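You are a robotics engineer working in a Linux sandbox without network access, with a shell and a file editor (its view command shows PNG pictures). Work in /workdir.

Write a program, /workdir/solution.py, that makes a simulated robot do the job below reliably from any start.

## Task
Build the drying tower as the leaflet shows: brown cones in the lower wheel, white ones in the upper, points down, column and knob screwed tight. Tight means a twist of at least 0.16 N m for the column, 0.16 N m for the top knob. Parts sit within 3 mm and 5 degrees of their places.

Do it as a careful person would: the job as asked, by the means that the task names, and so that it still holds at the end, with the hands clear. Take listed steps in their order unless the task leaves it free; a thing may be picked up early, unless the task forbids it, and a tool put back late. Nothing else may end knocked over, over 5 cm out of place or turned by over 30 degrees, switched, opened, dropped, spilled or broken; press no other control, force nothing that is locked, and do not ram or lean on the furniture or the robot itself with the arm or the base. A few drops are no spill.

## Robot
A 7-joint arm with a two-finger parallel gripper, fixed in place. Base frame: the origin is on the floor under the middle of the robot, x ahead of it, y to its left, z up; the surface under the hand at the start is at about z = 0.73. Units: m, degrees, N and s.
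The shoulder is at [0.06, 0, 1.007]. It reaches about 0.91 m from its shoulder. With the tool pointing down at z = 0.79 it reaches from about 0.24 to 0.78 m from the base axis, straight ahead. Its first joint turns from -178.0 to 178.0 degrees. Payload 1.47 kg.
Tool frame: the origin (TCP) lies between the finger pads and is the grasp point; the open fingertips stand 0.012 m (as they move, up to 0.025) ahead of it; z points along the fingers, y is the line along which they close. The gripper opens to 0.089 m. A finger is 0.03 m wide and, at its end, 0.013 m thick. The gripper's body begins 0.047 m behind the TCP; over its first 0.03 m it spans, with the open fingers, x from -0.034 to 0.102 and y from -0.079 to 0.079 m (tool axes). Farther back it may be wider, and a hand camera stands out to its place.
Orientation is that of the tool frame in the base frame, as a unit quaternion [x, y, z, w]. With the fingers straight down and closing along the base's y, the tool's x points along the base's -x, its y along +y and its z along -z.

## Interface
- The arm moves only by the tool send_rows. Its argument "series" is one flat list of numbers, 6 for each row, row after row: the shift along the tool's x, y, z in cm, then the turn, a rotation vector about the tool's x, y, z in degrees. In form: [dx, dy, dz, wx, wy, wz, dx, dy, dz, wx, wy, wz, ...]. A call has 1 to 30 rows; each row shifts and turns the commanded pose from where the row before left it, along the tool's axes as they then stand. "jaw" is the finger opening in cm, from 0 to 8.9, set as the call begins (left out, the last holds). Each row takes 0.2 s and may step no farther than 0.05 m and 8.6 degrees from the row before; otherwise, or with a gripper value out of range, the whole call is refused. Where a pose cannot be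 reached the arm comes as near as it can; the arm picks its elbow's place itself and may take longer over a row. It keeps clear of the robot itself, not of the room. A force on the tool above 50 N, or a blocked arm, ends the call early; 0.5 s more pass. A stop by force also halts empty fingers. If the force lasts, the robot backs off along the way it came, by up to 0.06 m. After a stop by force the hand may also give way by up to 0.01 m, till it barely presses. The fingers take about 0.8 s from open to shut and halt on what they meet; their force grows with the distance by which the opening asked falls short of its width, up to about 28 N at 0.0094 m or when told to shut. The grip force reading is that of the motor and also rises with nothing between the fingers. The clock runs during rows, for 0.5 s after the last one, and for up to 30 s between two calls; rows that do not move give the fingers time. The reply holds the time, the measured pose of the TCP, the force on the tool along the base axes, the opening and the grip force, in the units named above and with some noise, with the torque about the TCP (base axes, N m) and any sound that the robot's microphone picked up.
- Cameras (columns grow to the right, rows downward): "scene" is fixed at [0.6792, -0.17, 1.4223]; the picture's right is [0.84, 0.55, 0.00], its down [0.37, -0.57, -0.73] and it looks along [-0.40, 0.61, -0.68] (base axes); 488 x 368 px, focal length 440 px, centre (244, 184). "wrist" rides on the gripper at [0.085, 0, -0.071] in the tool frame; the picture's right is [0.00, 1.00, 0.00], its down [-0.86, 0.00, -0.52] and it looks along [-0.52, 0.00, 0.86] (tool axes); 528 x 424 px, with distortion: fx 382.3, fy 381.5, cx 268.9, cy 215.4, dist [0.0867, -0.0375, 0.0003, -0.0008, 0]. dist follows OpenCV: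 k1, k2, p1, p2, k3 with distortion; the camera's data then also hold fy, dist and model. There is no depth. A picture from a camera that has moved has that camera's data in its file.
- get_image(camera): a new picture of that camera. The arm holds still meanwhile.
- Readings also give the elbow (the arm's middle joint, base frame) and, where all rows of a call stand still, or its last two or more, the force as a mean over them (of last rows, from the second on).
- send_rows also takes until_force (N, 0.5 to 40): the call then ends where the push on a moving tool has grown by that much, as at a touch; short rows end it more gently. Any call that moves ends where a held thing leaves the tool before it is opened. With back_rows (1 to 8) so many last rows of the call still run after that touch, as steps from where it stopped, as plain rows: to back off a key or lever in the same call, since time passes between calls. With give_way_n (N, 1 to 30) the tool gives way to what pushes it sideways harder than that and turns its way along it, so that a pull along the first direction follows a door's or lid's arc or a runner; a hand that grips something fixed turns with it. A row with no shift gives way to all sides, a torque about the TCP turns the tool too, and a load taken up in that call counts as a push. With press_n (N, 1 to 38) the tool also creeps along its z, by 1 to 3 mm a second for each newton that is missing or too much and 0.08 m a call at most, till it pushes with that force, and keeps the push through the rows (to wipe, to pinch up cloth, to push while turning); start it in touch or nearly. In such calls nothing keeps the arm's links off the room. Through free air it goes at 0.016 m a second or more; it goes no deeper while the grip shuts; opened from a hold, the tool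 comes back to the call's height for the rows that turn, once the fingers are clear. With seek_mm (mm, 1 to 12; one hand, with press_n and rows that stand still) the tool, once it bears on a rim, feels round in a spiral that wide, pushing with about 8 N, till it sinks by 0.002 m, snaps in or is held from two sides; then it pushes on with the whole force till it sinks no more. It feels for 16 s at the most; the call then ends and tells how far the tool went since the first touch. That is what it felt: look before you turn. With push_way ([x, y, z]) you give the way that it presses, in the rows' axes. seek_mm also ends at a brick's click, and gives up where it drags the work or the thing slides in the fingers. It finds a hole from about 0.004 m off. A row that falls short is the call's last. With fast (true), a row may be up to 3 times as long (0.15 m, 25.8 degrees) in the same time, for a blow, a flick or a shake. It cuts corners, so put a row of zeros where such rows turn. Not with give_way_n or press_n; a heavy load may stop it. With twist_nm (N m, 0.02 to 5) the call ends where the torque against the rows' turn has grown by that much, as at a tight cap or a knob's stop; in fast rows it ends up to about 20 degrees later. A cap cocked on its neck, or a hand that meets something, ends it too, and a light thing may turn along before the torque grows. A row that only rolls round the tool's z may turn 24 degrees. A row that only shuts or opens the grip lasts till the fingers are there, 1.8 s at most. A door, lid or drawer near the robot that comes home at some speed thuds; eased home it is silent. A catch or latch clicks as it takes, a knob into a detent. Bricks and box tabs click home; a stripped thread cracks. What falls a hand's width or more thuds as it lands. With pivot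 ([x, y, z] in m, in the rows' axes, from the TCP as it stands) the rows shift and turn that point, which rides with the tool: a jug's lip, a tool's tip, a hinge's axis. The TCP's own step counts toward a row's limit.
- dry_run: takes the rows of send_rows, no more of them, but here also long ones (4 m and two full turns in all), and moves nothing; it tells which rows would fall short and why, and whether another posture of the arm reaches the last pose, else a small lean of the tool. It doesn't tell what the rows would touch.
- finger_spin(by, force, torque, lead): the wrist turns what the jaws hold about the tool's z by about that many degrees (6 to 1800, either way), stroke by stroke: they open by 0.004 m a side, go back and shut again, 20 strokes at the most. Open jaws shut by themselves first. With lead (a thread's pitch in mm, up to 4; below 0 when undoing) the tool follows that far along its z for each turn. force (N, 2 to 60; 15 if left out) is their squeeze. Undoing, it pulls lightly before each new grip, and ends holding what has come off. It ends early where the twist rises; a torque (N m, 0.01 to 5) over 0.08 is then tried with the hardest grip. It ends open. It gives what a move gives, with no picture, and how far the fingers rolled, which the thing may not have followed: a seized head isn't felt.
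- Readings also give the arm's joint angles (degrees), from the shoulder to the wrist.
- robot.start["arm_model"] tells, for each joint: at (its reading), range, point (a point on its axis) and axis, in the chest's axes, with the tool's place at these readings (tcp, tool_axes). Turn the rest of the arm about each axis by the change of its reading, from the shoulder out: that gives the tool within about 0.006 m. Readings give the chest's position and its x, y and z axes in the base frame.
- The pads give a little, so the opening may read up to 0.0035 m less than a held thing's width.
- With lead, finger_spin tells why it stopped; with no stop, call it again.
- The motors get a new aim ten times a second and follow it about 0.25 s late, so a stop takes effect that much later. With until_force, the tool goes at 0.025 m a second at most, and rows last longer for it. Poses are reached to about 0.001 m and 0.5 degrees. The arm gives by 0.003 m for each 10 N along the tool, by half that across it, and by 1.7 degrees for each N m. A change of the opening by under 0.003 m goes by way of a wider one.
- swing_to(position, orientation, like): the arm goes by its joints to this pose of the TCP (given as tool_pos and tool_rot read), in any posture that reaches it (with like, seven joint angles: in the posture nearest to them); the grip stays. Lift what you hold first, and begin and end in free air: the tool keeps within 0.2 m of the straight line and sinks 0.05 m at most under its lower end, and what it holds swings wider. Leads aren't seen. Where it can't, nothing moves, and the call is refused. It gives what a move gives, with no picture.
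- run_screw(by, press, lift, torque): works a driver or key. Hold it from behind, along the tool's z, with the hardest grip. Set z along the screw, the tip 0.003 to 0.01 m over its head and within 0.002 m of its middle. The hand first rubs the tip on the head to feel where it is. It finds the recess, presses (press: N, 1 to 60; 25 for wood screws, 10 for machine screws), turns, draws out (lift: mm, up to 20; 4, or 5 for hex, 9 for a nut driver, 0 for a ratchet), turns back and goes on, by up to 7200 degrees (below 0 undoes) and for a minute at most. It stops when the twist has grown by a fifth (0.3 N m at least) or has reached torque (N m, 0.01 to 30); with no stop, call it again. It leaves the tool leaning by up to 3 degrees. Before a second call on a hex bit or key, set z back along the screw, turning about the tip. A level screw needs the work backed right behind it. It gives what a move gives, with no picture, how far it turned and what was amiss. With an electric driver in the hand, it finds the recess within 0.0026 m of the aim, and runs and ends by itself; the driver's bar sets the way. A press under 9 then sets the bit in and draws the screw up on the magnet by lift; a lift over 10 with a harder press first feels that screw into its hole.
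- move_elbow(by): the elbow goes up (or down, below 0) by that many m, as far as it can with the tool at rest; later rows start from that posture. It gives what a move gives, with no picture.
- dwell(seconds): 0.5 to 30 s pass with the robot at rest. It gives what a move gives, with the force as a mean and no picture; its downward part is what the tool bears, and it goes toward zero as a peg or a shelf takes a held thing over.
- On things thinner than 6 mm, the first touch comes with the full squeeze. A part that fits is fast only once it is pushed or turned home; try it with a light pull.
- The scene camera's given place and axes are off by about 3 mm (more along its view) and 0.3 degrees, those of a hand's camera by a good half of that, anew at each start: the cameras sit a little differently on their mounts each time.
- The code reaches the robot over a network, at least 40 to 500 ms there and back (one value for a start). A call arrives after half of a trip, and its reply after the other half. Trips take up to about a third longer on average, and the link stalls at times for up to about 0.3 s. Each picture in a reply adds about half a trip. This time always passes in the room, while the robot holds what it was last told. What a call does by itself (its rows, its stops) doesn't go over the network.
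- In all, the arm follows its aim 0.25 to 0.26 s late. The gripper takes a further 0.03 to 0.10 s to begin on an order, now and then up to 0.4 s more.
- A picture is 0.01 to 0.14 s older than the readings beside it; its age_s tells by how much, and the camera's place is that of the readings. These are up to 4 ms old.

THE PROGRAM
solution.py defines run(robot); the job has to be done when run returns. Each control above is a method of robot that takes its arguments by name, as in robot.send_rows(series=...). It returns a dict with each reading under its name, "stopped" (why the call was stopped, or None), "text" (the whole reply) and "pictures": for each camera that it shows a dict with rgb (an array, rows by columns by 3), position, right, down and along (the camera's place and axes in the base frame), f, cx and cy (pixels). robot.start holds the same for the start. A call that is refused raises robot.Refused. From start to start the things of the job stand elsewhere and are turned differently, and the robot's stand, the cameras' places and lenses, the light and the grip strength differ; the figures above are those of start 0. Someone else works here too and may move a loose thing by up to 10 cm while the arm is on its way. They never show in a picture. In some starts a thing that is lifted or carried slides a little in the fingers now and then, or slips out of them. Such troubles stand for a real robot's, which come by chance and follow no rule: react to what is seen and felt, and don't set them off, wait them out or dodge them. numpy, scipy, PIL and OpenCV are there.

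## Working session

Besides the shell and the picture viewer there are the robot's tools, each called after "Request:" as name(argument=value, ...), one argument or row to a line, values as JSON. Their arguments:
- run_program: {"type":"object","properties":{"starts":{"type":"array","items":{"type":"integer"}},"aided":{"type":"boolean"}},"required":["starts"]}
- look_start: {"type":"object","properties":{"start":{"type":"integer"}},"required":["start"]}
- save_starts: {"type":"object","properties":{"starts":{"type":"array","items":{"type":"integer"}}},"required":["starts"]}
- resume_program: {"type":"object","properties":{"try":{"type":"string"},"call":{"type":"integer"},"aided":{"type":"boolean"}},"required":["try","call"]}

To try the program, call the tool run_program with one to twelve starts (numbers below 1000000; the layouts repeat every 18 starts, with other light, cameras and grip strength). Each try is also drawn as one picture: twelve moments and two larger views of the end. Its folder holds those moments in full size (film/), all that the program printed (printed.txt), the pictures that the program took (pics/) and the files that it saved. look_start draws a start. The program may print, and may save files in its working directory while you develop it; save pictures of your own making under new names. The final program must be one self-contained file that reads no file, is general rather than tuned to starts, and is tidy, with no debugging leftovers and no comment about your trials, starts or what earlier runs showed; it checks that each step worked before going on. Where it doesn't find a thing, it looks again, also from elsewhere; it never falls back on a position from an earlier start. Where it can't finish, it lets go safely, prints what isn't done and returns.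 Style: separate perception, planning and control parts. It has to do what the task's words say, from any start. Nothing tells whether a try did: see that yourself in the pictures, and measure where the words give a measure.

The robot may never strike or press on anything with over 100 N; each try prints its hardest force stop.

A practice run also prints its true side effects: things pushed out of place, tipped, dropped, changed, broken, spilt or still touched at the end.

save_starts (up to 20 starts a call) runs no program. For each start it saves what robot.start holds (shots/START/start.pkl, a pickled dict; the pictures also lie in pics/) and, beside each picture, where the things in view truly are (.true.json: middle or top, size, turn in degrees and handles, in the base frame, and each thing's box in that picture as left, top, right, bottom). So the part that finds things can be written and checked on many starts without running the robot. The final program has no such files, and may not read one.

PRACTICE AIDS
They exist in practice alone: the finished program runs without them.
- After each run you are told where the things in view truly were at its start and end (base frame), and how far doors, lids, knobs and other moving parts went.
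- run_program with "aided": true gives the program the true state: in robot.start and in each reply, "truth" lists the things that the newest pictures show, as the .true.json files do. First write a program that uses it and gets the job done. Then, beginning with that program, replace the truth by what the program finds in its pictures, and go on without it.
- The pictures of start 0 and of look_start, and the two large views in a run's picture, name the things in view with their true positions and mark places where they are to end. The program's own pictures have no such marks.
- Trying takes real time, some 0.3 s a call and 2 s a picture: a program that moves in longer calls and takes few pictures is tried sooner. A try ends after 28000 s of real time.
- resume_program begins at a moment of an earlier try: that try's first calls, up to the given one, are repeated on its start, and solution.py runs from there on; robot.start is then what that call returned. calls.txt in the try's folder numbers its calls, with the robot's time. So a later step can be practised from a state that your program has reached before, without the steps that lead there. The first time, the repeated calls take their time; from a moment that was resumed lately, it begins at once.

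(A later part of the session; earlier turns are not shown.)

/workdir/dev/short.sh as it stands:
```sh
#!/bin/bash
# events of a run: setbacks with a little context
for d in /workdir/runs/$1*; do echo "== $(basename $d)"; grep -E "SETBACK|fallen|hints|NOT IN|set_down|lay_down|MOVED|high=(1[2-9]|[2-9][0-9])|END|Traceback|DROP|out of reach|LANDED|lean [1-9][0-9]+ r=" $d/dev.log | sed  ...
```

Request:
run_program(
  starts=[72,73,74,75,76,77,78,79,80,81,82,83],
  aided=true,
)

```text
start 72: the program ran to its end; ended at 1170 s after 380 calls; force stops 0; side effects: none; picture: runs/034_start72/film.png
truly, at the start (base frame, m): tower foot middle [0.254, 0.35, 0.765], turned -80.0 degrees; cone wheel middle [0.414, 0.527, 0.75], turned -33.0 degrees; cone wheel middle [0.229, 0.634, 0.75], turned -43.0 degrees; brown cone middle [0.431, 0.297, 0.78], turned -41.0 degrees; brown cone middle [0.46, 0.272, 0.78], turned -41.0 degrees; brown cone middle [0.489, 0.248, 0.78], turned -41.0 degrees; brown cone middle [0.517, 0.223, 0.78], turned -41.0 degrees; brown cone middle [0.546, 0.198, 0.78], turned -41.0 degrees; white cone middle [0.46, 0.331, 0.78], turned -41.0 degrees; white cone middle [0.489, 0.307, 0.78], turned -41.0 degrees; white cone middle [0.518, 0.282, 0.78], turned -41.0 degrees; white cone middle [0.547, 0.257, 0.78], turned -41.0 degrees; white cone middle [0.576, 0.233, 0.78], turned -41.0 degrees; column middle [0.031, 0.634, 0.786], turned -31.0 degrees; top knob middle [0.163, 0.55, 0.741], turned -73.0 degrees
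truly, at the end (base frame, m): tower foot middle [0.254, 0.35, 0.765], turned -80.0 degrees; cone wheel middle [0.254, 0.35, 0.872], turned -77.0 degrees; cone wheel middle [0.253, 0.35, 0.77], turned -80.0 degrees; brown cone middle [0.261, 0.304, 0.795], turned 21.0 degrees; brown cone middle [0.213, 0.328, 0.795], turned -51.0 degrees; brown cone middle [0.298, 0.343, 0.795], turned -74.0 degrees; brown cone middle [0.274, 0.391, 0.795], turned -15.0 degrees; white cone middle [0.299, 0.346, 0.897], turned 19.0 degrees; white cone middle [0.265, 0.305, 0.897], turned 2.0 degrees; white cone middle [0.219, 0.379, 0.897], turned -23.0 degrees; white cone middle [0.215, 0.325, 0.897], turned -35.0 degrees; white cone middle [0.272, 0.392, 0.897], turned -3.0 degrees; column middle [0.254, 0.35, 0.847], turned -47.0 degrees; top knob middle [0.254, 0.35, 0.904], turned -113.0 degrees; carrying block middle [0.503, 0.265, 0.745], turned -41.0 degrees
RESULT built

start 73: the program ran to its end; ended at 1304 s after 494 calls; force stops 0; side effects: none; picture: runs/034_start73/film.png
truly, at the start (base frame, m): tower foot middle [0.422, 0.397, 0.765], turned 44.0 degrees; cone wheel middle [0.186, 0.464, 0.75], turned -124.0 degrees; cone wheel middle [0.23, 0.728, 0.75], turned 163.0 degrees; brown cone middle [0.507, 0.267, 0.78], turned -22.0 degrees; brown cone middle [0.542, 0.252, 0.78], turned -22.0 degrees; brown cone middle [0.578, 0.238, 0.78], turned -22.0 degrees; brown cone middle [0.613, 0.224, 0.78], turned -22.0 degrees; brown cone middle [0.648, 0.209, 0.78], turned -22.0 degrees; white cone middle [0.524, 0.308, 0.78], turned -22.0 degrees; white cone middle [0.559, 0.294, 0.78], turned -22.0 degrees; white cone middle [0.595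, 0.28, 0.78], turned -22.0 degrees; white cone middle [0.63, 0.265, 0.78], turned -22.0 degrees; white cone middle [0.665, 0.251, 0.78], turned -22.0 degrees; column middle [0.287, 0.616, 0.786], turned -71.0 degrees; top knob middle [0.329, 0.248, 0.741], turned -8.0 degrees; carrying block middle [0.586, 0.259, 0.745], turned -22.0 degrees
truly, at the end (base frame, m): tower foot middle [0.422, 0.397, 0.765], turned 44.0 degrees; cone wheel middle [0.421, 0.397, 0.872], turned -170.0 degrees; cone wheel middle [0.422, 0.396, 0.77], turned 120.0 degrees; brown cone middle [0.464, 0.377, 0.795], turned -23.0 degrees; brown cone middle [0.417, 0.351, 0.795], turned 73.0 degrees; brown cone middle [0.453, 0.43, 0.795], turned 49.0 degrees; white cone middle [0.463, 0.376, 0.897], turned 67.0 degrees; white cone middle [0.415, 0.351, 0.897], turned -14.0 degrees; white cone middle [0.4, 0.438, 0.897], turned 27.0 degrees; white cone middle [0.377, 0.389, 0.897], turned 18.0 degrees; white cone middle [0.454, 0.43, 0.897], turned 47.0 degrees; column middle [0.422, 0.397, 0.847], turned -76.0 degrees; top knob middle [0.422, 0.397, 0.904], turned 14.0 degrees; leaflet middle [0.593, 0.594, 0.863], turned -34.0 degrees; carrying block middle [0.586, 0.259, 0.745], turned -22.0 degrees
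RESULT built

start 74: the program did not end by itself; ended at 704 s after 273 calls; force stops 0; side effects: none; picture: runs/034_start74/film.png
truly, at the start (base frame, m): tower foot middle [0.338, 0.488, 0.765], turned -110.0 degrees; cone wheel middle [0.08, 0.537, 0.75], turned -38.0 degrees; cone wheel middle [0.202, 0.658, 0.75], turned -136.0 degrees; brown cone middle [0.43, 0.361, 0.78], turned -59.0 degrees; brown cone middle [0.449, 0.328, 0.78], turned -59.0 degrees; brown cone middle [0.469, 0.295, 0.78], turned -59.0 degrees; brown cone middle [0.488, 0.263, 0.78], turned -59.0 degrees; brown cone middle [0.508, 0.23, 0.78], turned -59.0 degrees; white cone middle [0.468, 0.384, 0.78], turned -59.0 degrees; white cone middle [0.488, 0.351, 0.78], turned -59.0 degrees; white cone middle [0.507, 0.318, 0.78], turned -59.0 degrees; white cone middle [0.527, 0.286, 0.78], turned -59.0 degrees; white cone middle [0.546, 0.253, 0.78], turned -59.0 degrees; column middle [0.014, 0.742, 0.786], turned -34.0 degrees; top knob middle [0.42, 0.607, 0.741], turned 95.0 degrees; carrying block middle [0.488, 0.307, 0.745], turned -59.0 degrees
truly, at the end (base frame, m): tower foot middle [0.338, 0.488, 0.765], turned -110.0 degrees; cone wheel middle [0.338, 0.488, 0.872], turned -85.0 degrees; cone wheel middle [0.339, 0.488, 0.77], turned -156.0 degrees; brown cone middle [0.297, 0.469, 0.795], turned -77.0 degrees; brown cone middle [0.343, 0.442, 0.795], turned -23.0 degrees; brown cone middle [0.384, 0.478, 0.795], turned -125.0 degrees; white cone middle [0.468, 0.384, 0.78], turned -59.0 degrees; white cone middle [0.488, 0.351, 0.78], turned -59.0 degrees; white cone middle [0.507, 0.318, 0.78], turned -59.0 degrees; white cone middle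 [0.527, 0.286, 0.78], turned -59.0 degrees; white cone middle [0.546, 0.253, 0.78], turned -59.0 degrees; column middle [0.338, 0.488, 0.847], turned -82.0 degrees; top knob middle [0.141, 0.575, 0.741], turned 10.0 degrees

start 75: the program ran to its end; ended at 1276 s after 447 calls; force stops 0; side effects: none; picture: runs/034_start75/film.png
truly, at the start (base frame, m): tower foot middle [0.138, 0.406, 0.765], turned 21.0 degrees; cone wheel middle [-0.03, 0.572, 0.75], turned -164.0 degrees; cone wheel middle [0.217, 0.752, 0.75], turned -132.0 degrees; brown cone middle [0.379, 0.39, 0.78], turned -61.0 degrees; brown cone middle [0.397, 0.356, 0.78], turned -61.0 degrees; brown cone middle [0.416, 0.323, 0.78], turned -61.0 degrees; brown cone middle [0.434, 0.29, 0.78], turned -61.0 degrees; brown cone middle [0.452, 0.257, 0.78], turned -61.0 degrees; white cone middle [0.418, 0.411, 0.78], turned -61.0 degrees; white cone middle [0.437, 0.378, 0.78], turned -61.0 degrees; white cone middle [0.455, 0.345, 0.78], turned -61.0 degrees; white cone middle [0.474, 0.312, 0.78], turned -61.0 degrees; white cone middle [0.492, 0.278, 0.78], turned -61.0 degrees; column middle [0.09, 0.639, 0.786], turned -30.0 degrees; top knob middle [0.202, 0.593, 0.741], turned -70.0 degrees; catch tray middle [0.739, -0.117, 0.745], turned -45.0 degrees
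truly, at the end (base frame, m): tower foot middle [0.138, 0.406, 0.765], turned 21.0 degrees; cone wheel middle [0.138, 0.405, 0.872], turned 154.0 degrees; cone wheel middle [0.137, 0.406, 0.77], turned 151.0 degrees; brown cone middle [0.146, 0.45, 0.795], turned -109.0 degrees; brown cone middle [0.103, 0.374, 0.795], turned -64.0 degrees; brown cone middle [0.157, 0.364, 0.795], turned 1.0 degrees; brown cone middle [0.097, 0.427, 0.795], turned 26.0 degrees; brown cone middle [0.184, 0.411, 0.795], turned -154.0 degrees; white cone middle [0.144, 0.451, 0.897], turned -164.0 degrees; white cone middle [0.159, 0.365, 0.897], turned -149.0 degrees; white cone middle [0.183, 0.413, 0.897], turned -156.0 degrees; white cone middle [0.097, 0.425, 0.897], turned -3.0 degrees; white cone middle [0.105, 0.372, 0.897], turned -1.0 degrees; column middle [0.138, 0.406, 0.847], turned -23.0 degrees; top knob middle [0.138, 0.406, 0.904], turned -59.0 degrees; carrying block middle [0.435, 0.334, 0.745], turned -61.0 degrees
RESULT built

start 76: the program did not end by itself; ended at 342 s after 127 calls; force stops 0; side effects: none; picture: runs/034_start76/film.png
truly, at the start (base frame, m): tower foot middle [0.441, 0.466, 0.765], turned 100.0 degrees; cone wheel middle [0.161, 0.589, 0.75], turned 156.0 degrees; cone wheel middle [0.349, 0.652, 0.75], turned 64.0 degrees; brown cone middle [0.53, 0.294, 0.78], turned -23.0 degrees; brown cone middle [0.565, 0.279, 0.78], turned -23.0 degrees; brown cone middle [0.6, 0.265, 0.78], turned -23.0 degrees; brown cone middle [0.635, 0.25, 0.78], turned -23.0 degrees; brown cone middle [0.67, 0.235, 0.78], turned -23.0 degrees; white cone middle [0.547, 0.336, 0.78], turned -23.0 degrees; white cone middle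 [0.582, 0.321, 0.78], turned -23.0 degrees; white cone middle [0.617, 0.306, 0.78], turned -23.0 degrees; white cone middle [0.652, 0.292, 0.78], turned -23.0 degrees; white cone middle [0.687, 0.277, 0.78], turned -23.0 degrees; column middle [0.147, 0.732, 0.786], turned -46.0 degrees; top knob middle [0.271, 0.533, 0.741], turned 119.0 degrees; carrying block middle [0.608, 0.286, 0.745], turned -23.0 degrees
truly, at the end (base frame, m): tower foot middle [0.441, 0.466, 0.765], turned 100.0 degrees; cone wheel middle [0.161, 0.589, 0.75], turned 156.0 degrees; cone wheel middle [0.441, 0.467, 0.77], turned 51.0 degrees; brown cone middle [0.53, 0.294, 0.78], turned -23.0 degrees; brown cone middle [0.565, 0.279, 0.78], turned -23.0 degrees; brown cone middle [0.6, 0.265, 0.78], turned -23.0 degrees; brown cone middle [0.635, 0.25, 0.78], turned -23.0 degrees; brown cone middle [0.67, 0.235, 0.78], turned -23.0 degrees; white cone middle [0.547, 0.336, 0.78], turned -23.0 degrees; white cone middle [0.582, 0.321, 0.78], turned -23.0 degrees; white cone middle [0.617, 0.306, 0.78], turned -23.0 degrees; white cone middle [0.652, 0.292, 0.78], turned -23.0 degrees; white cone middle [0.687, 0.277, 0.78], turned -23.0 degrees; column middle [0.347, 0.381, 0.743], turned -47.0 degrees; top knob middle [0.271, 0.533, 0.741], turned 119.0 degrees; carrying block middle [0.608, 0.286, 0.745], turned -23.0 degrees

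start 77: the program ran to its end; ended at 1287 s after 435 calls; force stops 0; side effects: none; picture: runs/034_start77/film.png
truly, at the start (base frame, m): tower foot middle [0.284, 0.549, 0.765], turned -69.0 degrees; cone wheel middle [0.063, 0.5, 0.75], turned 110.0 degrees; cone wheel middle [0.117, 0.7, 0.75], turned 29.0 degrees; brown cone middle [0.335, 0.327, 0.78], turned -16.0 degrees; brown cone middle [0.372, 0.316, 0.78], turned -16.0 degrees; brown cone middle [0.408, 0.306, 0.78], turned -16.0 degrees; brown cone middle [0.445, 0.295, 0.78], turned -16.0 degrees; brown cone middle [0.481, 0.284, 0.78], turned -16.0 degrees; white cone middle [0.348, 0.37, 0.78], turned -16.0 degrees; white cone middle [0.385, 0.36, 0.78], turned -16.0 degrees; white cone middle [0.421, 0.349, 0.78], turned -16.0 degrees; white cone middle [0.457, 0.338, 0.78], turned -16.0 degrees; white cone middle [0.494, 0.328, 0.78], turned -16.0 degrees; column middle [-0.118, 0.651, 0.786], turned -61.0 degrees; carrying block middle [0.415, 0.327, 0.745], turned -16.0 degrees
truly, at the end (base frame, m): tower foot middle [0.284, 0.549, 0.765], turned -69.0 degrees; cone wheel middle [0.285, 0.549, 0.872], turned 71.0 degrees; cone wheel middle [0.285, 0.549, 0.77], turned -4.0 degrees; brown cone middle [0.331, 0.546, 0.795], turned -17.0 degrees; brown cone middle [0.296, 0.504, 0.795], turned 86.0 degrees; brown cone middle [0.246, 0.525, 0.795], turned 25.0 degrees; white cone middle [0.331, 0.549, 0.897], turned 30.0 degrees; white cone middle [0.248, 0.577, 0.897], turned -11.0 degrees; white cone middle [0.247, 0.523, 0.897], turned -14.0 degrees; white cone middle [0.298, 0.506, 0.897], turned 12.0 degrees; white cone middle [0.299, 0.592, 0.897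], turned 0.0 degrees; column middle [0.284, 0.549, 0.847], turned -119.0 degrees; top knob middle [0.284, 0.549, 0.904], turned 123.0 degrees; leaflet middle [0.449, 0.735, 0.863], turned -53.0 degrees; carrying block middle [0.415, 0.327, 0.745], turned -16.0 degrees
RESULT built

start 78: the program ran to its end; ended at 1475 s after 548 calls; force stops 0; side effects: none; picture: runs/034_start78/film.png
truly, at the start (base frame, m): tower foot middle [0.386, 0.357, 0.765], turned 91.0 degrees; cone wheel middle [0.169, 0.493, 0.75], turned 136.0 degrees; cone wheel middle [0.3, 0.781, 0.75], turned 171.0 degrees; brown cone middle [0.591, 0.346, 0.78], turned -74.0 degrees; brown cone middle [0.601, 0.31, 0.78], turned -74.0 degrees; brown cone middle [0.612, 0.273, 0.78], turned -74.0 degrees; brown cone middle [0.622, 0.237, 0.78], turned -74.0 degrees; brown cone middle [0.632, 0.2, 0.78], turned -74.0 degrees; white cone middle [0.634, 0.359, 0.78], turned -74.0 degrees; white cone middle [0.645, 0.322, 0.78], turned -74.0 degrees; white cone middle [0.655, 0.286, 0.78], turned -74.0 degrees; white cone middle [0.665, 0.249, 0.78], turned -74.0 degrees; white cone middle [0.676, 0.213, 0.78], turned -74.0 degrees; column middle [0.089, 0.586, 0.786], turned -15.0 degrees; top knob middle [0.436, 0.521, 0.741], turned -65.0 degrees
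truly, at the end (base frame, m): tower foot middle [0.386, 0.357, 0.765], turned 91.0 degrees; cone wheel middle [0.387, 0.357, 0.872], turned 112.0 degrees; cone wheel middle [0.386, 0.356, 0.77], turned 47.0 degrees; brown cone middle [0.342, 0.347, 0.795], turned -94.0 degrees; brown cone middle [0.381, 0.311, 0.795], turned 2.0 degrees; brown cone middle [0.429, 0.337, 0.795], turned -141.0 degrees; white cone middle [0.421, 0.387, 0.897], turned -134.0 degrees; white cone middle [0.341, 0.354, 0.897], turned -51.0 degrees; white cone middle [0.37, 0.399, 0.897], turned -70.0 degrees; white cone middle [0.376, 0.313, 0.897], turned -22.0 degrees; white cone middle [0.425, 0.333, 0.897], turned -99.0 degrees; column middle [0.386, 0.357, 0.847], turned -68.0 degrees; top knob middle [0.386, 0.357, 0.904], turned -108.0 degrees; carrying block middle [0.633, 0.279, 0.745], turned -74.0 degrees; leaflet middle [0.67, 0.566, 0.863], turned -39.0 degrees
RESULT built

start 79: the program ran to its end; ended at 1470 s after 531 calls; force stops 0; side effects: none; picture: runs/034_start79/film.png
truly, at the start (base frame, m): tower foot middle [0.203, 0.311, 0.765], turned -74.0 degrees; cone wheel middle [0.079, 0.577, 0.75], turned -126.0 degrees; cone wheel middle [0.186, 0.679, 0.75], turned -133.0 degrees; brown cone middle [0.349, 0.417, 0.78], turned -22.0 degrees; brown cone middle [0.384, 0.403, 0.78], turned -22.0 degrees; brown cone middle [0.419, 0.389, 0.78], turned -22.0 degrees; brown cone middle [0.455, 0.375, 0.78], turned -22.0 degrees; brown cone middle [0.49, 0.361, 0.78], turned -22.0 degrees; white cone middle [0.365, 0.459, 0.78], turned -22.0 degrees; white cone middle [0.4, 0.445, 0.78], turned -22.0 degrees; white cone middle [0.436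, 0.431, 0.78], turned -22.0 degrees; white cone middle [0.471, 0.417, 0.78], turned -22.0 degrees; white cone middle [0.506, 0.403, 0.78], turned -22.0 degrees; column middle [-0.086, 0.641, 0.786], turned -67.0 degrees; top knob middle [0.115, 0.43, 0.741], turned 38.0 degrees; carrying block middle [0.427, 0.41, 0.745], turned -22.0 degrees
truly, at the end (base frame, m): tower foot middle [0.203, 0.311, 0.765], turned -74.0 degrees; cone wheel middle [0.203, 0.311, 0.872], turned -151.0 degrees; cone wheel middle [0.203, 0.311, 0.77], turned -151.0 degrees; brown cone middle [0.213, 0.265, 0.795], turned 92.0 degrees; brown cone middle [0.249, 0.305, 0.795], turned -71.0 degrees; white cone middle [0.164, 0.288, 0.897], turned -13.0 degrees; white cone middle [0.248, 0.306, 0.897], turned 3.0 degrees; white cone middle [0.17, 0.343, 0.897], turned -19.0 degrees; white cone middle [0.212, 0.266, 0.897], turned 12.0 degrees; white cone middle [0.223, 0.352, 0.897], turned 62.0 degrees; top knob middle [0.203, 0.311, 0.904], turned 124.0 degrees; carrying block middle [0.427, 0.41, 0.745], turned -22.0 degrees
RESULT built

start 80: the program ran to its end; ended at 1850 s after 665 calls; force stops 0; side effects: none; picture: runs/034_start80/film.png
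truly, at the start (base frame, m): tower foot middle [0.385, 0.415, 0.765], turned 49.0 degrees; cone wheel middle [0.145, 0.382, 0.75], turned -85.0 degrees; cone wheel middle [0.256, 0.64, 0.75], turned 178.0 degrees; brown cone middle [0.505, 0.316, 0.78], turned -43.0 degrees; brown cone middle [0.532, 0.29, 0.78], turned -43.0 degrees; brown cone middle [0.56, 0.264, 0.78], turned -43.0 degrees; brown cone middle [0.588, 0.238, 0.78], turned -43.0 degrees; brown cone middle [0.616, 0.213, 0.78], turned -43.0 degrees; white cone middle [0.535, 0.349, 0.78], turned -43.0 degrees; white cone middle [0.563, 0.323, 0.78], turned -43.0 degrees; white cone middle [0.591, 0.297, 0.78], turned -43.0 degrees; white cone middle [0.619, 0.271, 0.78], turned -43.0 degrees; white cone middle [0.647, 0.246, 0.78], turned -43.0 degrees; column middle [0.082, 0.507, 0.786], turned -13.0 degrees; top knob middle [0.057, 0.617, 0.741], turned -85.0 degrees; carrying block middle [0.576, 0.281, 0.745], turned -43.0 degrees
truly, at the end (base frame, m): tower foot middle [0.386, 0.415, 0.765], turned 49.0 degrees; cone wheel middle [0.385, 0.415, 0.872], turned -97.0 degrees; cone wheel middle [0.386, 0.416, 0.77], turned 122.0 degrees; brown cone middle [0.383, 0.37, 0.795], turned 79.0 degrees; brown cone middle [0.429, 0.398, 0.795], turned -17.0 degrees; brown cone middle [0.342, 0.404, 0.795], turned 8.0 degrees; white cone middle [0.417, 0.449, 0.897], turned 33.0 degrees; white cone middle [0.341, 0.406, 0.897], turned 120.0 degrees; white cone middle [0.379, 0.369, 0.897], turned 127.0 degrees; white cone middle [0.363, 0.456, 0.897], turned 103.0 degrees; white cone middle [0.427, 0.396, 0.897], turned -21.0 degrees; column middle [0.386, 0.415, 0.847], turned 74.0 degrees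; top knob middle [0.386, 0.415, 0.904], turned -39.0 degrees; leaflet middle [0.613, 0.5, 0.863], turned -46.0 degrees; carrying block middle [0.576, 0.281, 0.745], turned -43.0 degrees
RESULT built

start 81: the program ran to its end; ended at 1509 s after 498 calls; force stops 0; side effects: none; picture: runs/034_start81/film.png
truly, at the start (base frame, m): tower foot middle [0.401, 0.19, 0.765], turned -89.0 degrees; cone wheel middle [0.324, 0.361, 0.75], turned -67.0 degrees; cone wheel middle [0.485, 0.422, 0.75], turned 179.0 degrees; brown cone middle [0.497, 0.008, 0.78], turned -98.0 degrees; brown cone middle [0.491, -0.03, 0.78], turned -98.0 degrees; brown cone middle [0.486, -0.068, 0.78], turned -98.0 degrees; brown cone middle [0.48, -0.105, 0.78], turned -98.0 degrees; brown cone middle [0.475, -0.143, 0.78], turned -98.0 degrees; white cone middle [0.541, 0.001, 0.78], turned -98.0 degrees; white cone middle [0.536, -0.037, 0.78], turned -98.0 degrees; white cone middle [0.53, -0.074, 0.78], turned -98.0 degrees; white cone middle [0.525, -0.112, 0.78], turned -98.0 degrees; white cone middle [0.519, -0.149, 0.78], turned -98.0 degrees; column middle [0.345, 0.54, 0.786], turned -128.0 degrees; top knob middle [0.497, 0.082, 0.741], turned 119.0 degrees; leaflet middle [0.745, 0.164, 0.863], turned -75.0 degrees
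truly, at the end (base frame, m): tower foot middle [0.401, 0.189, 0.765], turned -90.0 degrees; cone wheel middle [0.401, 0.19, 0.872], turned -127.0 degrees; cone wheel middle [0.402, 0.189, 0.77], turned 160.0 degrees; brown cone middle [0.373, 0.152, 0.795], turned -62.0 degrees; brown cone middle [0.358, 0.205, 0.795], turned -135.0 degrees; brown cone middle [0.428, 0.151, 0.795], turned -117.0 degrees; white cone middle [0.374, 0.153, 0.897], turned -77.0 degrees; white cone middle [0.357, 0.205, 0.897], turned -73.0 degrees; white cone middle [0.401, 0.236, 0.897], turned -76.0 degrees; white cone middle [0.427, 0.152, 0.897], turned -38.0 degrees; white cone middle [0.444, 0.203, 0.897], turned -52.0 degrees; column middle [0.401, 0.189, 0.847], turned -38.0 degrees; top knob middle [0.401, 0.189, 0.904], turned 162.0 degrees; carrying block middle [0.508, -0.071, 0.745], turned -98.0 degrees; leaflet middle [0.745, 0.164, 0.863], turned -75.0 degrees
RESULT built

start 82: the program ran to its end; ended at 1507 s after 554 calls; force stops 0; side effects: none; picture: runs/034_start82/film.png
truly, at the start (base frame, m): tower foot middle [0.568, 0.272, 0.765], turned 14.0 degrees; cone wheel middle [0.355, 0.276, 0.75], turned -43.0 degrees; cone wheel middle [0.591, 0.455, 0.75], turned -82.0 degrees; brown cone middle [0.473, -0.071, 0.78], turned -94.0 degrees; brown cone middle [0.471, -0.108, 0.78], turned -94.0 degrees; brown cone middle [0.468, -0.146, 0.78], turned -94.0 degrees; brown cone middle [0.466, -0.184, 0.78], turned -94.0 degrees; brown cone middle [0.463, -0.222, 0.78], turned -94.0 degrees; white cone middle [0.518, -0.073, 0.78], turned -94.0 degrees; white cone middle [0.515, -0.111, 0.78], turned -94.0 degrees; white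 cone middle [0.513, -0.149, 0.78], turned -94.0 degrees; white cone middle [0.511, -0.187, 0.78], turned -94.0 degrees; white cone middle [0.508, -0.225, 0.78], turned -94.0 degrees; column middle [0.355, 0.525, 0.786], turned -73.0 degrees; top knob middle [0.522, 0.007, 0.741], turned -62.0 degrees; leaflet middle [0.799, 0.105, 0.863], turned -97.0 degrees
truly, at the end (base frame, m): tower foot middle [0.567, 0.272, 0.765], turned 15.0 degrees; cone wheel middle [0.567, 0.271, 0.872], turned -47.0 degrees; cone wheel middle [0.567, 0.272, 0.77], turned -115.0 degrees; brown cone middle [0.601, 0.241, 0.795], turned -117.0 degrees; brown cone middle [0.559, 0.316, 0.795], turned -16.0 degrees; brown cone middle [0.548, 0.231, 0.795], turned 55.0 degrees; brown cone middle [0.522, 0.277, 0.795], turned -78.0 degrees; white cone middle [0.599, 0.237, 0.897], turned -10.0 degrees; white cone middle [0.521, 0.28, 0.897], turned -44.0 degrees; white cone middle [0.561, 0.317, 0.897], turned -65.0 degrees; white cone middle [0.545, 0.232, 0.897], turned -30.0 degrees; white cone middle [0.609, 0.291, 0.897], turned -41.0 degrees; column middle [0.567, 0.272, 0.847], turned 57.0 degrees; top knob middle [0.567, 0.272, 0.904], turned 34.0 degrees; leaflet middle [0.799, 0.105, 0.863], turned -97.0 degrees
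RESULT built

start 83: the program ran to its end; ended at 1386 s after 502 calls; force stops 0; side effects: none; picture: runs/034_start83/film.png
truly, at the start (base frame, m): tower foot middle [0.343, 0.388, 0.765], turned -118.0 degrees; cone wheel middle [0.189, 0.553, 0.75], turned 135.0 degrees; cone wheel middle [0.21, 0.794, 0.75], turned -71.0 degrees; brown cone middle [0.538, 0.347, 0.78], turned -58.0 degrees; brown cone middle [0.558, 0.315, 0.78], turned -58.0 degrees; brown cone middle [0.578, 0.283, 0.78], turned -58.0 degrees; brown cone middle [0.598, 0.251, 0.78], turned -58.0 degrees; brown cone middle [0.618, 0.218, 0.78], turned -58.0 degrees; white cone middle [0.576, 0.371, 0.78], turned -58.0 degrees; white cone middle [0.597, 0.339, 0.78], turned -58.0 degrees; white cone middle [0.617, 0.307, 0.78], turned -58.0 degrees; white cone middle [0.637, 0.274, 0.78], turned -58.0 degrees; white cone middle [0.657, 0.242, 0.78], turned -58.0 degrees; column middle [0.246, 0.624, 0.786], turned -58.0 degrees; top knob middle [0.401, 0.626, 0.741], turned 44.0 degrees
truly, at the end (base frame, m): tower foot middle [0.343, 0.388, 0.765], turned -118.0 degrees; cone wheel middle [0.343, 0.388, 0.872], turned 118.0 degrees; cone wheel middle [0.344, 0.388, 0.77], turned -168.0 degrees; brown cone middle [0.386, 0.369, 0.795], turned -72.0 degrees; brown cone middle [0.299, 0.38, 0.795], turned -54.0 degrees; brown cone middle [0.339, 0.343, 0.795], turned 11.0 degrees; brown cone middle [0.375, 0.422, 0.795], turned -27.0 degrees; white cone middle [0.384, 0.368, 0.897], turned -51.0 degrees; white cone middle [0.298, 0.38, 0.897], turned -22.0 degrees; white cone middle [0.321, 0.429, 0.897], turned -43.0 degrees; white cone middle [0.337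, 0.343, 0.897], turned -19.0 degrees; white cone middle [0.375, 0.422, 0.897], turned -27.0 degrees; column middle [0.343, 0.388, 0.847], turned -93.0 degrees; top knob middle [0.343, 0.388, 0.904], turned -164.0 degrees; carrying block middle [0.597, 0.295, 0.745], turned -58.0 degrees
RESULT built
```

```bash
cd /workdir && dev/short.sh 034 | grep -v "MOVED\|NOT IN\|hints\|deliberate drop" | cut -c1-150
```

```text
== 034_start72
  DROP brown cone(0.34@49 z96) lean 0 at row 11/16 tower 0.097
  fallen brown cone(0.34@49 z42) lean 0 share 0.92 err [-1.  -0.6  0. ] lean 0.0/0
  lowered high=38.8 r=0.399 roll=-10 pitch=0 off [0.3 0.1 0. ]
  DROP knob(0.50@74 z114) lean 0 at row 5/12 tower 0.144
  fallen knob(0.50@74 z11) lean 0 share 0.83 err [-1.  -0.3  0.1] lean 0.0/0
  lowered high=19.7 r=0.364 roll=20 pitch=-0 off [1.  1.7 0. ]
END #380 t=1169.5 done=14 cpu=205
== 034_start73
  DROP wheel(0.75@77 z48) lean 0 at row 0/20 tower 0.383
  fallen wheel(0.74@77 z20) lean 0 share 0.80 err [-0.2 -0.4  0. ] lean 0.0/0 yaw -0.3
  DROP column(0.61@64 z88) lean 0 at row 3/12 tower 0.181
#88 !!! SETBACK deliberate half slip
#88 lay_down 
  fallen column(0.64@90 z56) lean 0 share 0.52 err [0.3 0.1 0.3] lean 0.0/0
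  DROP wheel(0.48@70 z50) lean 0 at row 2/14 tower 0.206
  fallen wheel(0.48@68 z20) lean 0 share 0.81 err [-0.4 -0.2  0. ] lean 0.0/0 yaw -0.4
END #494 t=1304.3 done=14 cpu=250
== 034_start74
#45 set_down 6 seats lean 0
  DROP brown cone(0.47@48 z87) lean 0 at row 11/16 tower 0.144
  fallen brown cone(0.49@50 z42) lean 0 share 0.92 err [-0.1 -0.6  0. ] lean 0.0/0
  DROP knob(0.59@60 z199) lean 0 at row 19/23 tower 0.030
#259 !!! SETBACK deliberate half slip
#260 lay_down 
== 034_start75
  DROP brown cone(0.41@65 z87) lean 0 at row 22/27 tower 0.100
#162 !!! SETBACK deliberate half slip
#163 lay_down 
  fallen brown cone(0.49@47 z42) lean 0 share 0.00 err [123.4  60.2   0. ] lean 0.0/0
  fallen brown cone(0.37@55 z42) lean 0 share 0.84 err [ 0.1 -0.3  0. ] lean 0.0/0
  DROP knob(0.46@78 z172) lean 0 at row 9/12 tower 0.050
  fallen knob(0.46@78 z158) lean 0 share 0.71 err [ 0.  -0.8  0.4] lean 0.0/0
END #447 t=1276.3 done=14 cpu=231
== 034_start76
  DROP wheel(0.67@61 z50) lean 0 at row 3/9 tower 0.131
  fallen wheel(0.67@61 z20) lean 0 share 0.89 err [-0.5  1.1  0. ] lean 0.0/0 yaw 0.3
#83 set_down 6 seats lean 0
  DROP column(0.53@52 z115) lean 0 at row 3/6 tower 0.071
  fallen column(0.48@53 z13) lean 90 share 0.61 err [ 1.1  1.6 -0. ] lean 90.0/91
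== 034_start77
  DROP wheel(0.66@80 z51) lean 1 at row 3/10 tower 0.151
  fallen wheel(0.66@80 z20) lean 0 share 0.88 err [ 0.5 -0.2  0. ] lean 0.0/0 yaw -0.2
  lowered high=24.2 r=0.594 roll=-24 pitch=0 off [-0.2  0.6  0. ]
  DROP column(0.65@96 z87) lean 0 at row 5/18 tower 0.306
  fallen column(0.65@96 z56) lean 0 share 0.58 err [0.4 0.8 0.3] lean 0.0/0
#256 set_down 6 seats lean 0
  DROP knob(0.64@97 z26) lean 0 at row 4/5 tower 0.313
  fallen knob(0.63@97 z11) lean 0 share 0.83 err [0.3 0.3 0.1] lean 0.0/0
END #435 t=1287.0 done=14 cpu=232
== 034_start78
  lowered high=20.2 r=0.483 roll=-101 pitch=31 off [0.3 0.8 0. ]
  DROP column(0.63@81 z85) lean 0 at row 3/20 tower 0.354
  fallen column(0.63@81 z56) lean 0 share 0.63 err [-0.8 -0.5  0.3] lean 0.0/0
  lowered high=13.3 r=0.483 roll=0 pitch=0 off [ 0.3 -0.5  0. ]
  DROP knob(0.53@53 z177) lean 0 at row 11/16 tower 0.061
  fallen knob(0.57@56 z11) lean 180 share 0.82 err [-1.7 -0.8  0.1] lean 180.0/180
#275 take knob(0.57@56 z11) lean 180 r=0.575 roll=44 pitch=-30
#285 set_down 24 seats lean 90
#286 !!! SETBACK the part slipped in the fingers
  fallen knob(0.59@73 z11) lean 0 share 0.78 err [-0.7 -0.7  0.1] lean 0.0/0
  DROP white cone(0.53@23 z87) lean 0 at row 6/16 tower 0.217
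  fallen white cone(0.50@28 z5) lean 87 share 0.78 err [-0.9 -1.1 -0. ] lean 87.3/88
#454 take white cone(0.50@28 z5) lean 87 r=0.477 roll=-54 pitch=0
#467 set_down 24 seats lean 90
#470 !!! SETBACK the part slipped in the fingers
  fallen white cone(0.50@13 z5) lean 88 share 0.75 err [-1.   0.   0.6] lean 88.1/88
#492 take white cone(0.50@13 z5) lean 88 r=0.483 roll=113 pitch=-10
END #548 t=1475.2 done=14 cpu=362
== 034_start79
  lowered high=36.6 r=0.342 roll=16 pitch=-0 off [0.1 0.2 0. ]
  DROP wheel(0.53@76 z49) lean 0 at row 5/17 tower 0.201
  fallen wheel(0.53@76 z20) lean 0 share 0.89 err [ 0.9 -0.7  0. ] lean 0.0/0 yaw -0.2
  lowered high=37.4 r=0.341 roll=-14 pitch=0 off [ 0.6 -0.1  0. ]
  DROP knob(0.40@78 z165) lean 0 at row 6/10 tower 0.098
  fallen knob(0.42@82 z11) lean 180 share 0.83 err [ 0.7 -0.3  0.1] lean 180.0/180
#259 take knob(0.42@82 z11) lean 180 r=0.434 roll=-0 pitch=-30
#268 set_down 24 seats lean 90
#268 !!! SETBACK there is no place to put the knob down
#268 set_down 6 seats lean 0
#268 !!! SETBACK there is no place to put the knob down
#268 lay_down 
  fallen knob(0.53@84 z11) lean 180 share 0.78 err [ 0.5 -0.4  0.1] lean 180.0/180
#291 take knob(0.53@84 z11) lean 180 r=0.543 roll=-0 pitch=-30
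#298 !!! SETBACK the knob is not where it was
  fallen knob(0.50@92 z11) lean 180 share 0.76 err [ 0.9 -0.1  0.1] lean 180.0/180
#317 take knob(0.50@92 z11) lean 180 r=0.508 roll=0 pitch=-30
#325 set_down 24 seats lean 90
#326 !!! SETBACK a move was stopped: stopped in row 18: the arm was blocked; the commanded pose is now the measured one
#326 set_down 6 seats lean 0
#326 !!! SETBACK there is no place to put the knob down
#326 lay_down 
#330 !!! SETBACK the part slipped in the fingers
  fallen knob(0.64@103 z11) lean 0 share 0.81 err [ 0.9 -0.8  0.1] lean 0.0/0
#368 !!! SETBACK the part slipped in the fingers
  fallen knob(0.50@88 z11) lean 0 share 0.79 err [ 0.7 -0.5  0.1] lean 0.0/0
  lowered high=19.0 r=0.359 roll=20 pitch=-0 off [0.7 0.1 0. ]
  lowered high=19.7 r=0.360 roll=20 pitch=-0 off [0.2 0.8 0. ]
END #531 t=1470.3 done=14 cpu=353
== 034_start80
#29 !!! SETBACK the wheel is not where it was
  fallen wheel(0.71@66 z20) lean 0 share 0.83 err [0.3 1.  0. ] lean 0.0/0 yaw -0.3
  lowered high=36.2 r=0.528 roll=48 pitch=-0 off [ 0.  -0.4  0. ]
  DROP column(0.52@55 z141) lean 0 at row 13/14 tower 0.024
  fallen column(0.53@63 z34) lean 123 share 0.57 err [1.1 0.2 0.2] lean 123.2/123
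#113 take column(0.53@63 z34) lean 123 r=0.532 roll=-94 pitch=70
#122 set_down 6 seats lean 0
#143 !!! SETBACK the part slipped in the fingers
#143 lay_down 
  fallen column(0.40@30 z56) lean 0 share 0.62 err [0.7 0.7 0.3] lean 0.0/0
  DROP brown cone(0.46@47 z101) lean 0 at row 16/19 tower 0.078
  fallen brown cone(0.46@47 z42) lean 0 share 0.89 err [0.8 0.5 0. ] lean 0.0/0
#391 !!! SETBACK the knob did not come tight
  fallen knob(0.57@51 z159) lean 180 share 0.64 err [0.6 0.6 1. ] lean 180.0/180
#420 take knob(0.57@51 z159) lean 180 r=0.576 roll=-59 pitch=-30
#430 set_down 24 seats lean 90
  DROP knob(0.62@68 z34) lean 111 at row 10/13 tower 0.184
  fallen knob(0.64@69 z15) lean 88 share 0.58 err [-0.2  0.6 -0.2] lean 87.6/90
#459 take knob(0.64@69 z15) lean 88 r=0.642 roll=117 pitch=0
#466 set_down 24 seats lean 90
#470 !!! SETBACK the arm fell short of its aim
#470 set_down 6 seats lean 0
#470 !!! SETBACK there is no place to put the knob down
#470 lay_down 
  fallen knob(0.61@81 z15) lean 90 share 0.54 err [ 0.  -0.  -0.4] lean 90.1/90
#497 take knob(0.61@81 z15) lean 90 r=0.603 roll=-100 pitch=-30
#504 set_down 6 seats lean 0
END #665 t=1849.7 done=14 cpu=470
== 034_start81
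#56 !!! SETBACK the part slipped in the fingers
#56 lay_down 
  fallen column(0.61@45 z12) lean 91 share 0.65 err [-0.4  1.3 -0.5] lean 90.8/91
#90 take column(0.61@45 z12) lean 91 r=0.612 roll=10 pitch=0
#98 set_down 24 seats lean 90
  fallen column(0.64@59 z13) lean 91 share 0.55 err [-1.2  1.1 -0.4] lean 90.7/91
#116 take column(0.64@59 z13) lean 91 r=0.636 roll=-100 pitch=-10
#125 set_down 6 seats lean 0
  lowered high=18.7 r=0.414 roll=50 pitch=0 off [-0.2 -0.1  0. ]
  DROP wheel(0.42@45 z159) lean 0 at row 7/16 tower 0.113
#260 !!! SETBACK deliberate half slip
#260 lay_down 
  fallen wheel(0.64@59 z20) lean 0 share 0.87 err [-0.3  0.3  0. ] lean 0.0/0 yaw -0.0
  DROP knob(0.40@22 z180) lean 0 at row 10/14 tower 0.049
#335 !!! SETBACK deliberate half slip
#336 lay_down 
  fallen knob(0.55@48 z11) lean 0 share 0.78 err [-0.3 -0.   0.1] lean 0.0/0
END #498 t=1508.8 done=14 cpu=292
== 034_start82
  DROP wheel(0.69@40 z51) lean 0 at row 1/9 tower 0.172
  fallen wheel(0.69@40 z20) lean 0 share 0.82 err [1.4 0.4 0. ] lean 0.0/0 yaw 0.4
  DROP column(0.56@35 z117) lean 0 at row 10/14 tower 0.073
  fallen column(0.49@38 z23) lean 80 share 0.59 err [ 1.8  0.3 -0. ] lean 79.6/80
#132 take column(0.49@38 z23) lean 80 r=0.492 roll=-8 pitch=-10
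#144 set_down 24 seats lean 90
  fallen column(0.37@16 z13) lean 90 share 0.50 err [ 1.7 -1.   1. ] lean 90.0/91
#162 take column(0.37@16 z13) lean 90 r=0.371 roll=100 pitch=-10
#171 set_down 6 seats lean 0
  DROP brown cone(0.42@-8 z87) lean 0 at row 2/25 tower 0.345
#293 !!! SETBACK deliberate half slip
#294 lay_down 
  fallen brown cone(0.37@14 z42) lean 0 share 0.86 err [ 0.4 -0.2  0. ] lean 0.0/0
  lowered high=36.6 r=0.577 roll=31 pitch=0 off [0.3 0.2 0. ]
#378 !!! SETBACK the knob is not where it was
  fallen knob(0.53@2 z11) lean 0 share 0.75 err [0.8 0.4 0.1] lean 0.0/0
  lowered high=18.0 r=0.542 roll=-10 pitch=-0 off [-0.1  0.4  0. ]
  lowered high=19.1 r=0.544 roll=-10 pitch=-0 off [-0.7  1.3  0. ]
END #554 t=1506.9 done=14 cpu=387
== 034_start83
  DROP column(0.55@61 z85) lean 0 at row 7/13 tower 0.098
  fallen column(0.55@61 z56) lean 0 share 0.67 err [-0.4  0.4  0.3] lean 0.0/0
  DROP wheel(0.55@75 z49) lean 0 at row 1/14 tower 0.200
  fallen wheel(0.55@75 z20) lean 0 share 0.89 err [-0.5  0.8  0. ] lean 0.0/0 yaw 0.2
#272 !!! SETBACK the knob is not where it was
  fallen knob(0.74@56 z11) lean 0 share 0.81 err [-0.8  0.4  0.1] lean 0.0/0
#300 set_down 6 seats lean 0
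#428 !!! SETBACK the part slipped in the fingers
#429 lay_down 
  fallen white cone(0.61@72 z42) lean 0 share 0.78 err [-0.6  0.6  0. ] lean 0.0/0
END #502 t=1386.0 done=14 cpu=284
```

```bash
cd /workdir; ls; ls runs | tail -15; for s in 74 76; do echo "== $s"; ls runs/034_start$s; tail -5 runs/034_start$s/printed.txt; tail -5 runs/034_start$s/dev.log | cut -c1-250; tail -4 runs/034_start$s/calls.txt | cut -c1-250; done; free -m; nproc
```

```text
build.sh
dev
dev.log
pics
runs
shots
solution.py
src
start0
tmp
033_start109
033_start110
033_start111
034_start72
034_start73
034_start74
034_start75
034_start76
034_start77
034_start78
034_start79
034_start80
034_start81
034_start82
034_start83
== 74
calls.txt
dev.log
film
film.png
looks.pkl
pics
printed.txt
solution.py
#259 !!! SETBACK deliberate half slip
#259 t=675.1 cpu=145 recover  J=[56, 24, 4, 88, -2, 68, -27]
#260 t=676.0 cpu=145 lay_down  J=[56, 24, 4, 88, -2, 68, -27]
#265 t=692.0 cpu=147 survey    J=[73, 32, 10, 101, -8, 48, -22]
  surveyed True 3 carry(0.53@36 z0) foot(0.56@60 z0) missing ['knob']
270 701.7 s swing_to
271 701.9 s get_image
272 704.1 s swing_to
273 704.3 s get_image
== 76
calls.txt
dev.log
film
film.png
looks.pkl
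pics
printed.txt
solution.py
#102 t=246.2 cpu=58 survey    J=[50, 22, 1, 105, -1, 52, 0]
  surveyed True 3 carry(0.62@28 z-0) wheel(0.60@80 z0) knob(0.57@68 z0) foot(0.60@51 z0) missing ['column']
  hints cpu=67 column(0.52@48 z121) lean 0 column(0.74@44 z121) lean 0 column(0.74@50 z101) lean 0
#110 t=258.0 cpu=67 look_for column(0.52@48 z121) lean 0 J=[11, -13, -1, 105, 0, 58, 0]
  fallen column(0.48@53 z13) lean 90 share 0.61 err [ 1.1  1.6 -0. ] lean 90.0/91
124 336.7 s send_rows
125 336.9 s get_image
126 341.1 s send_rows
127 341.4 s get_image
               total        used        free      shared  buff/cache   available
Mem:            3987         274        3814          13          45        3712
Swap:              0           0           0
2
```

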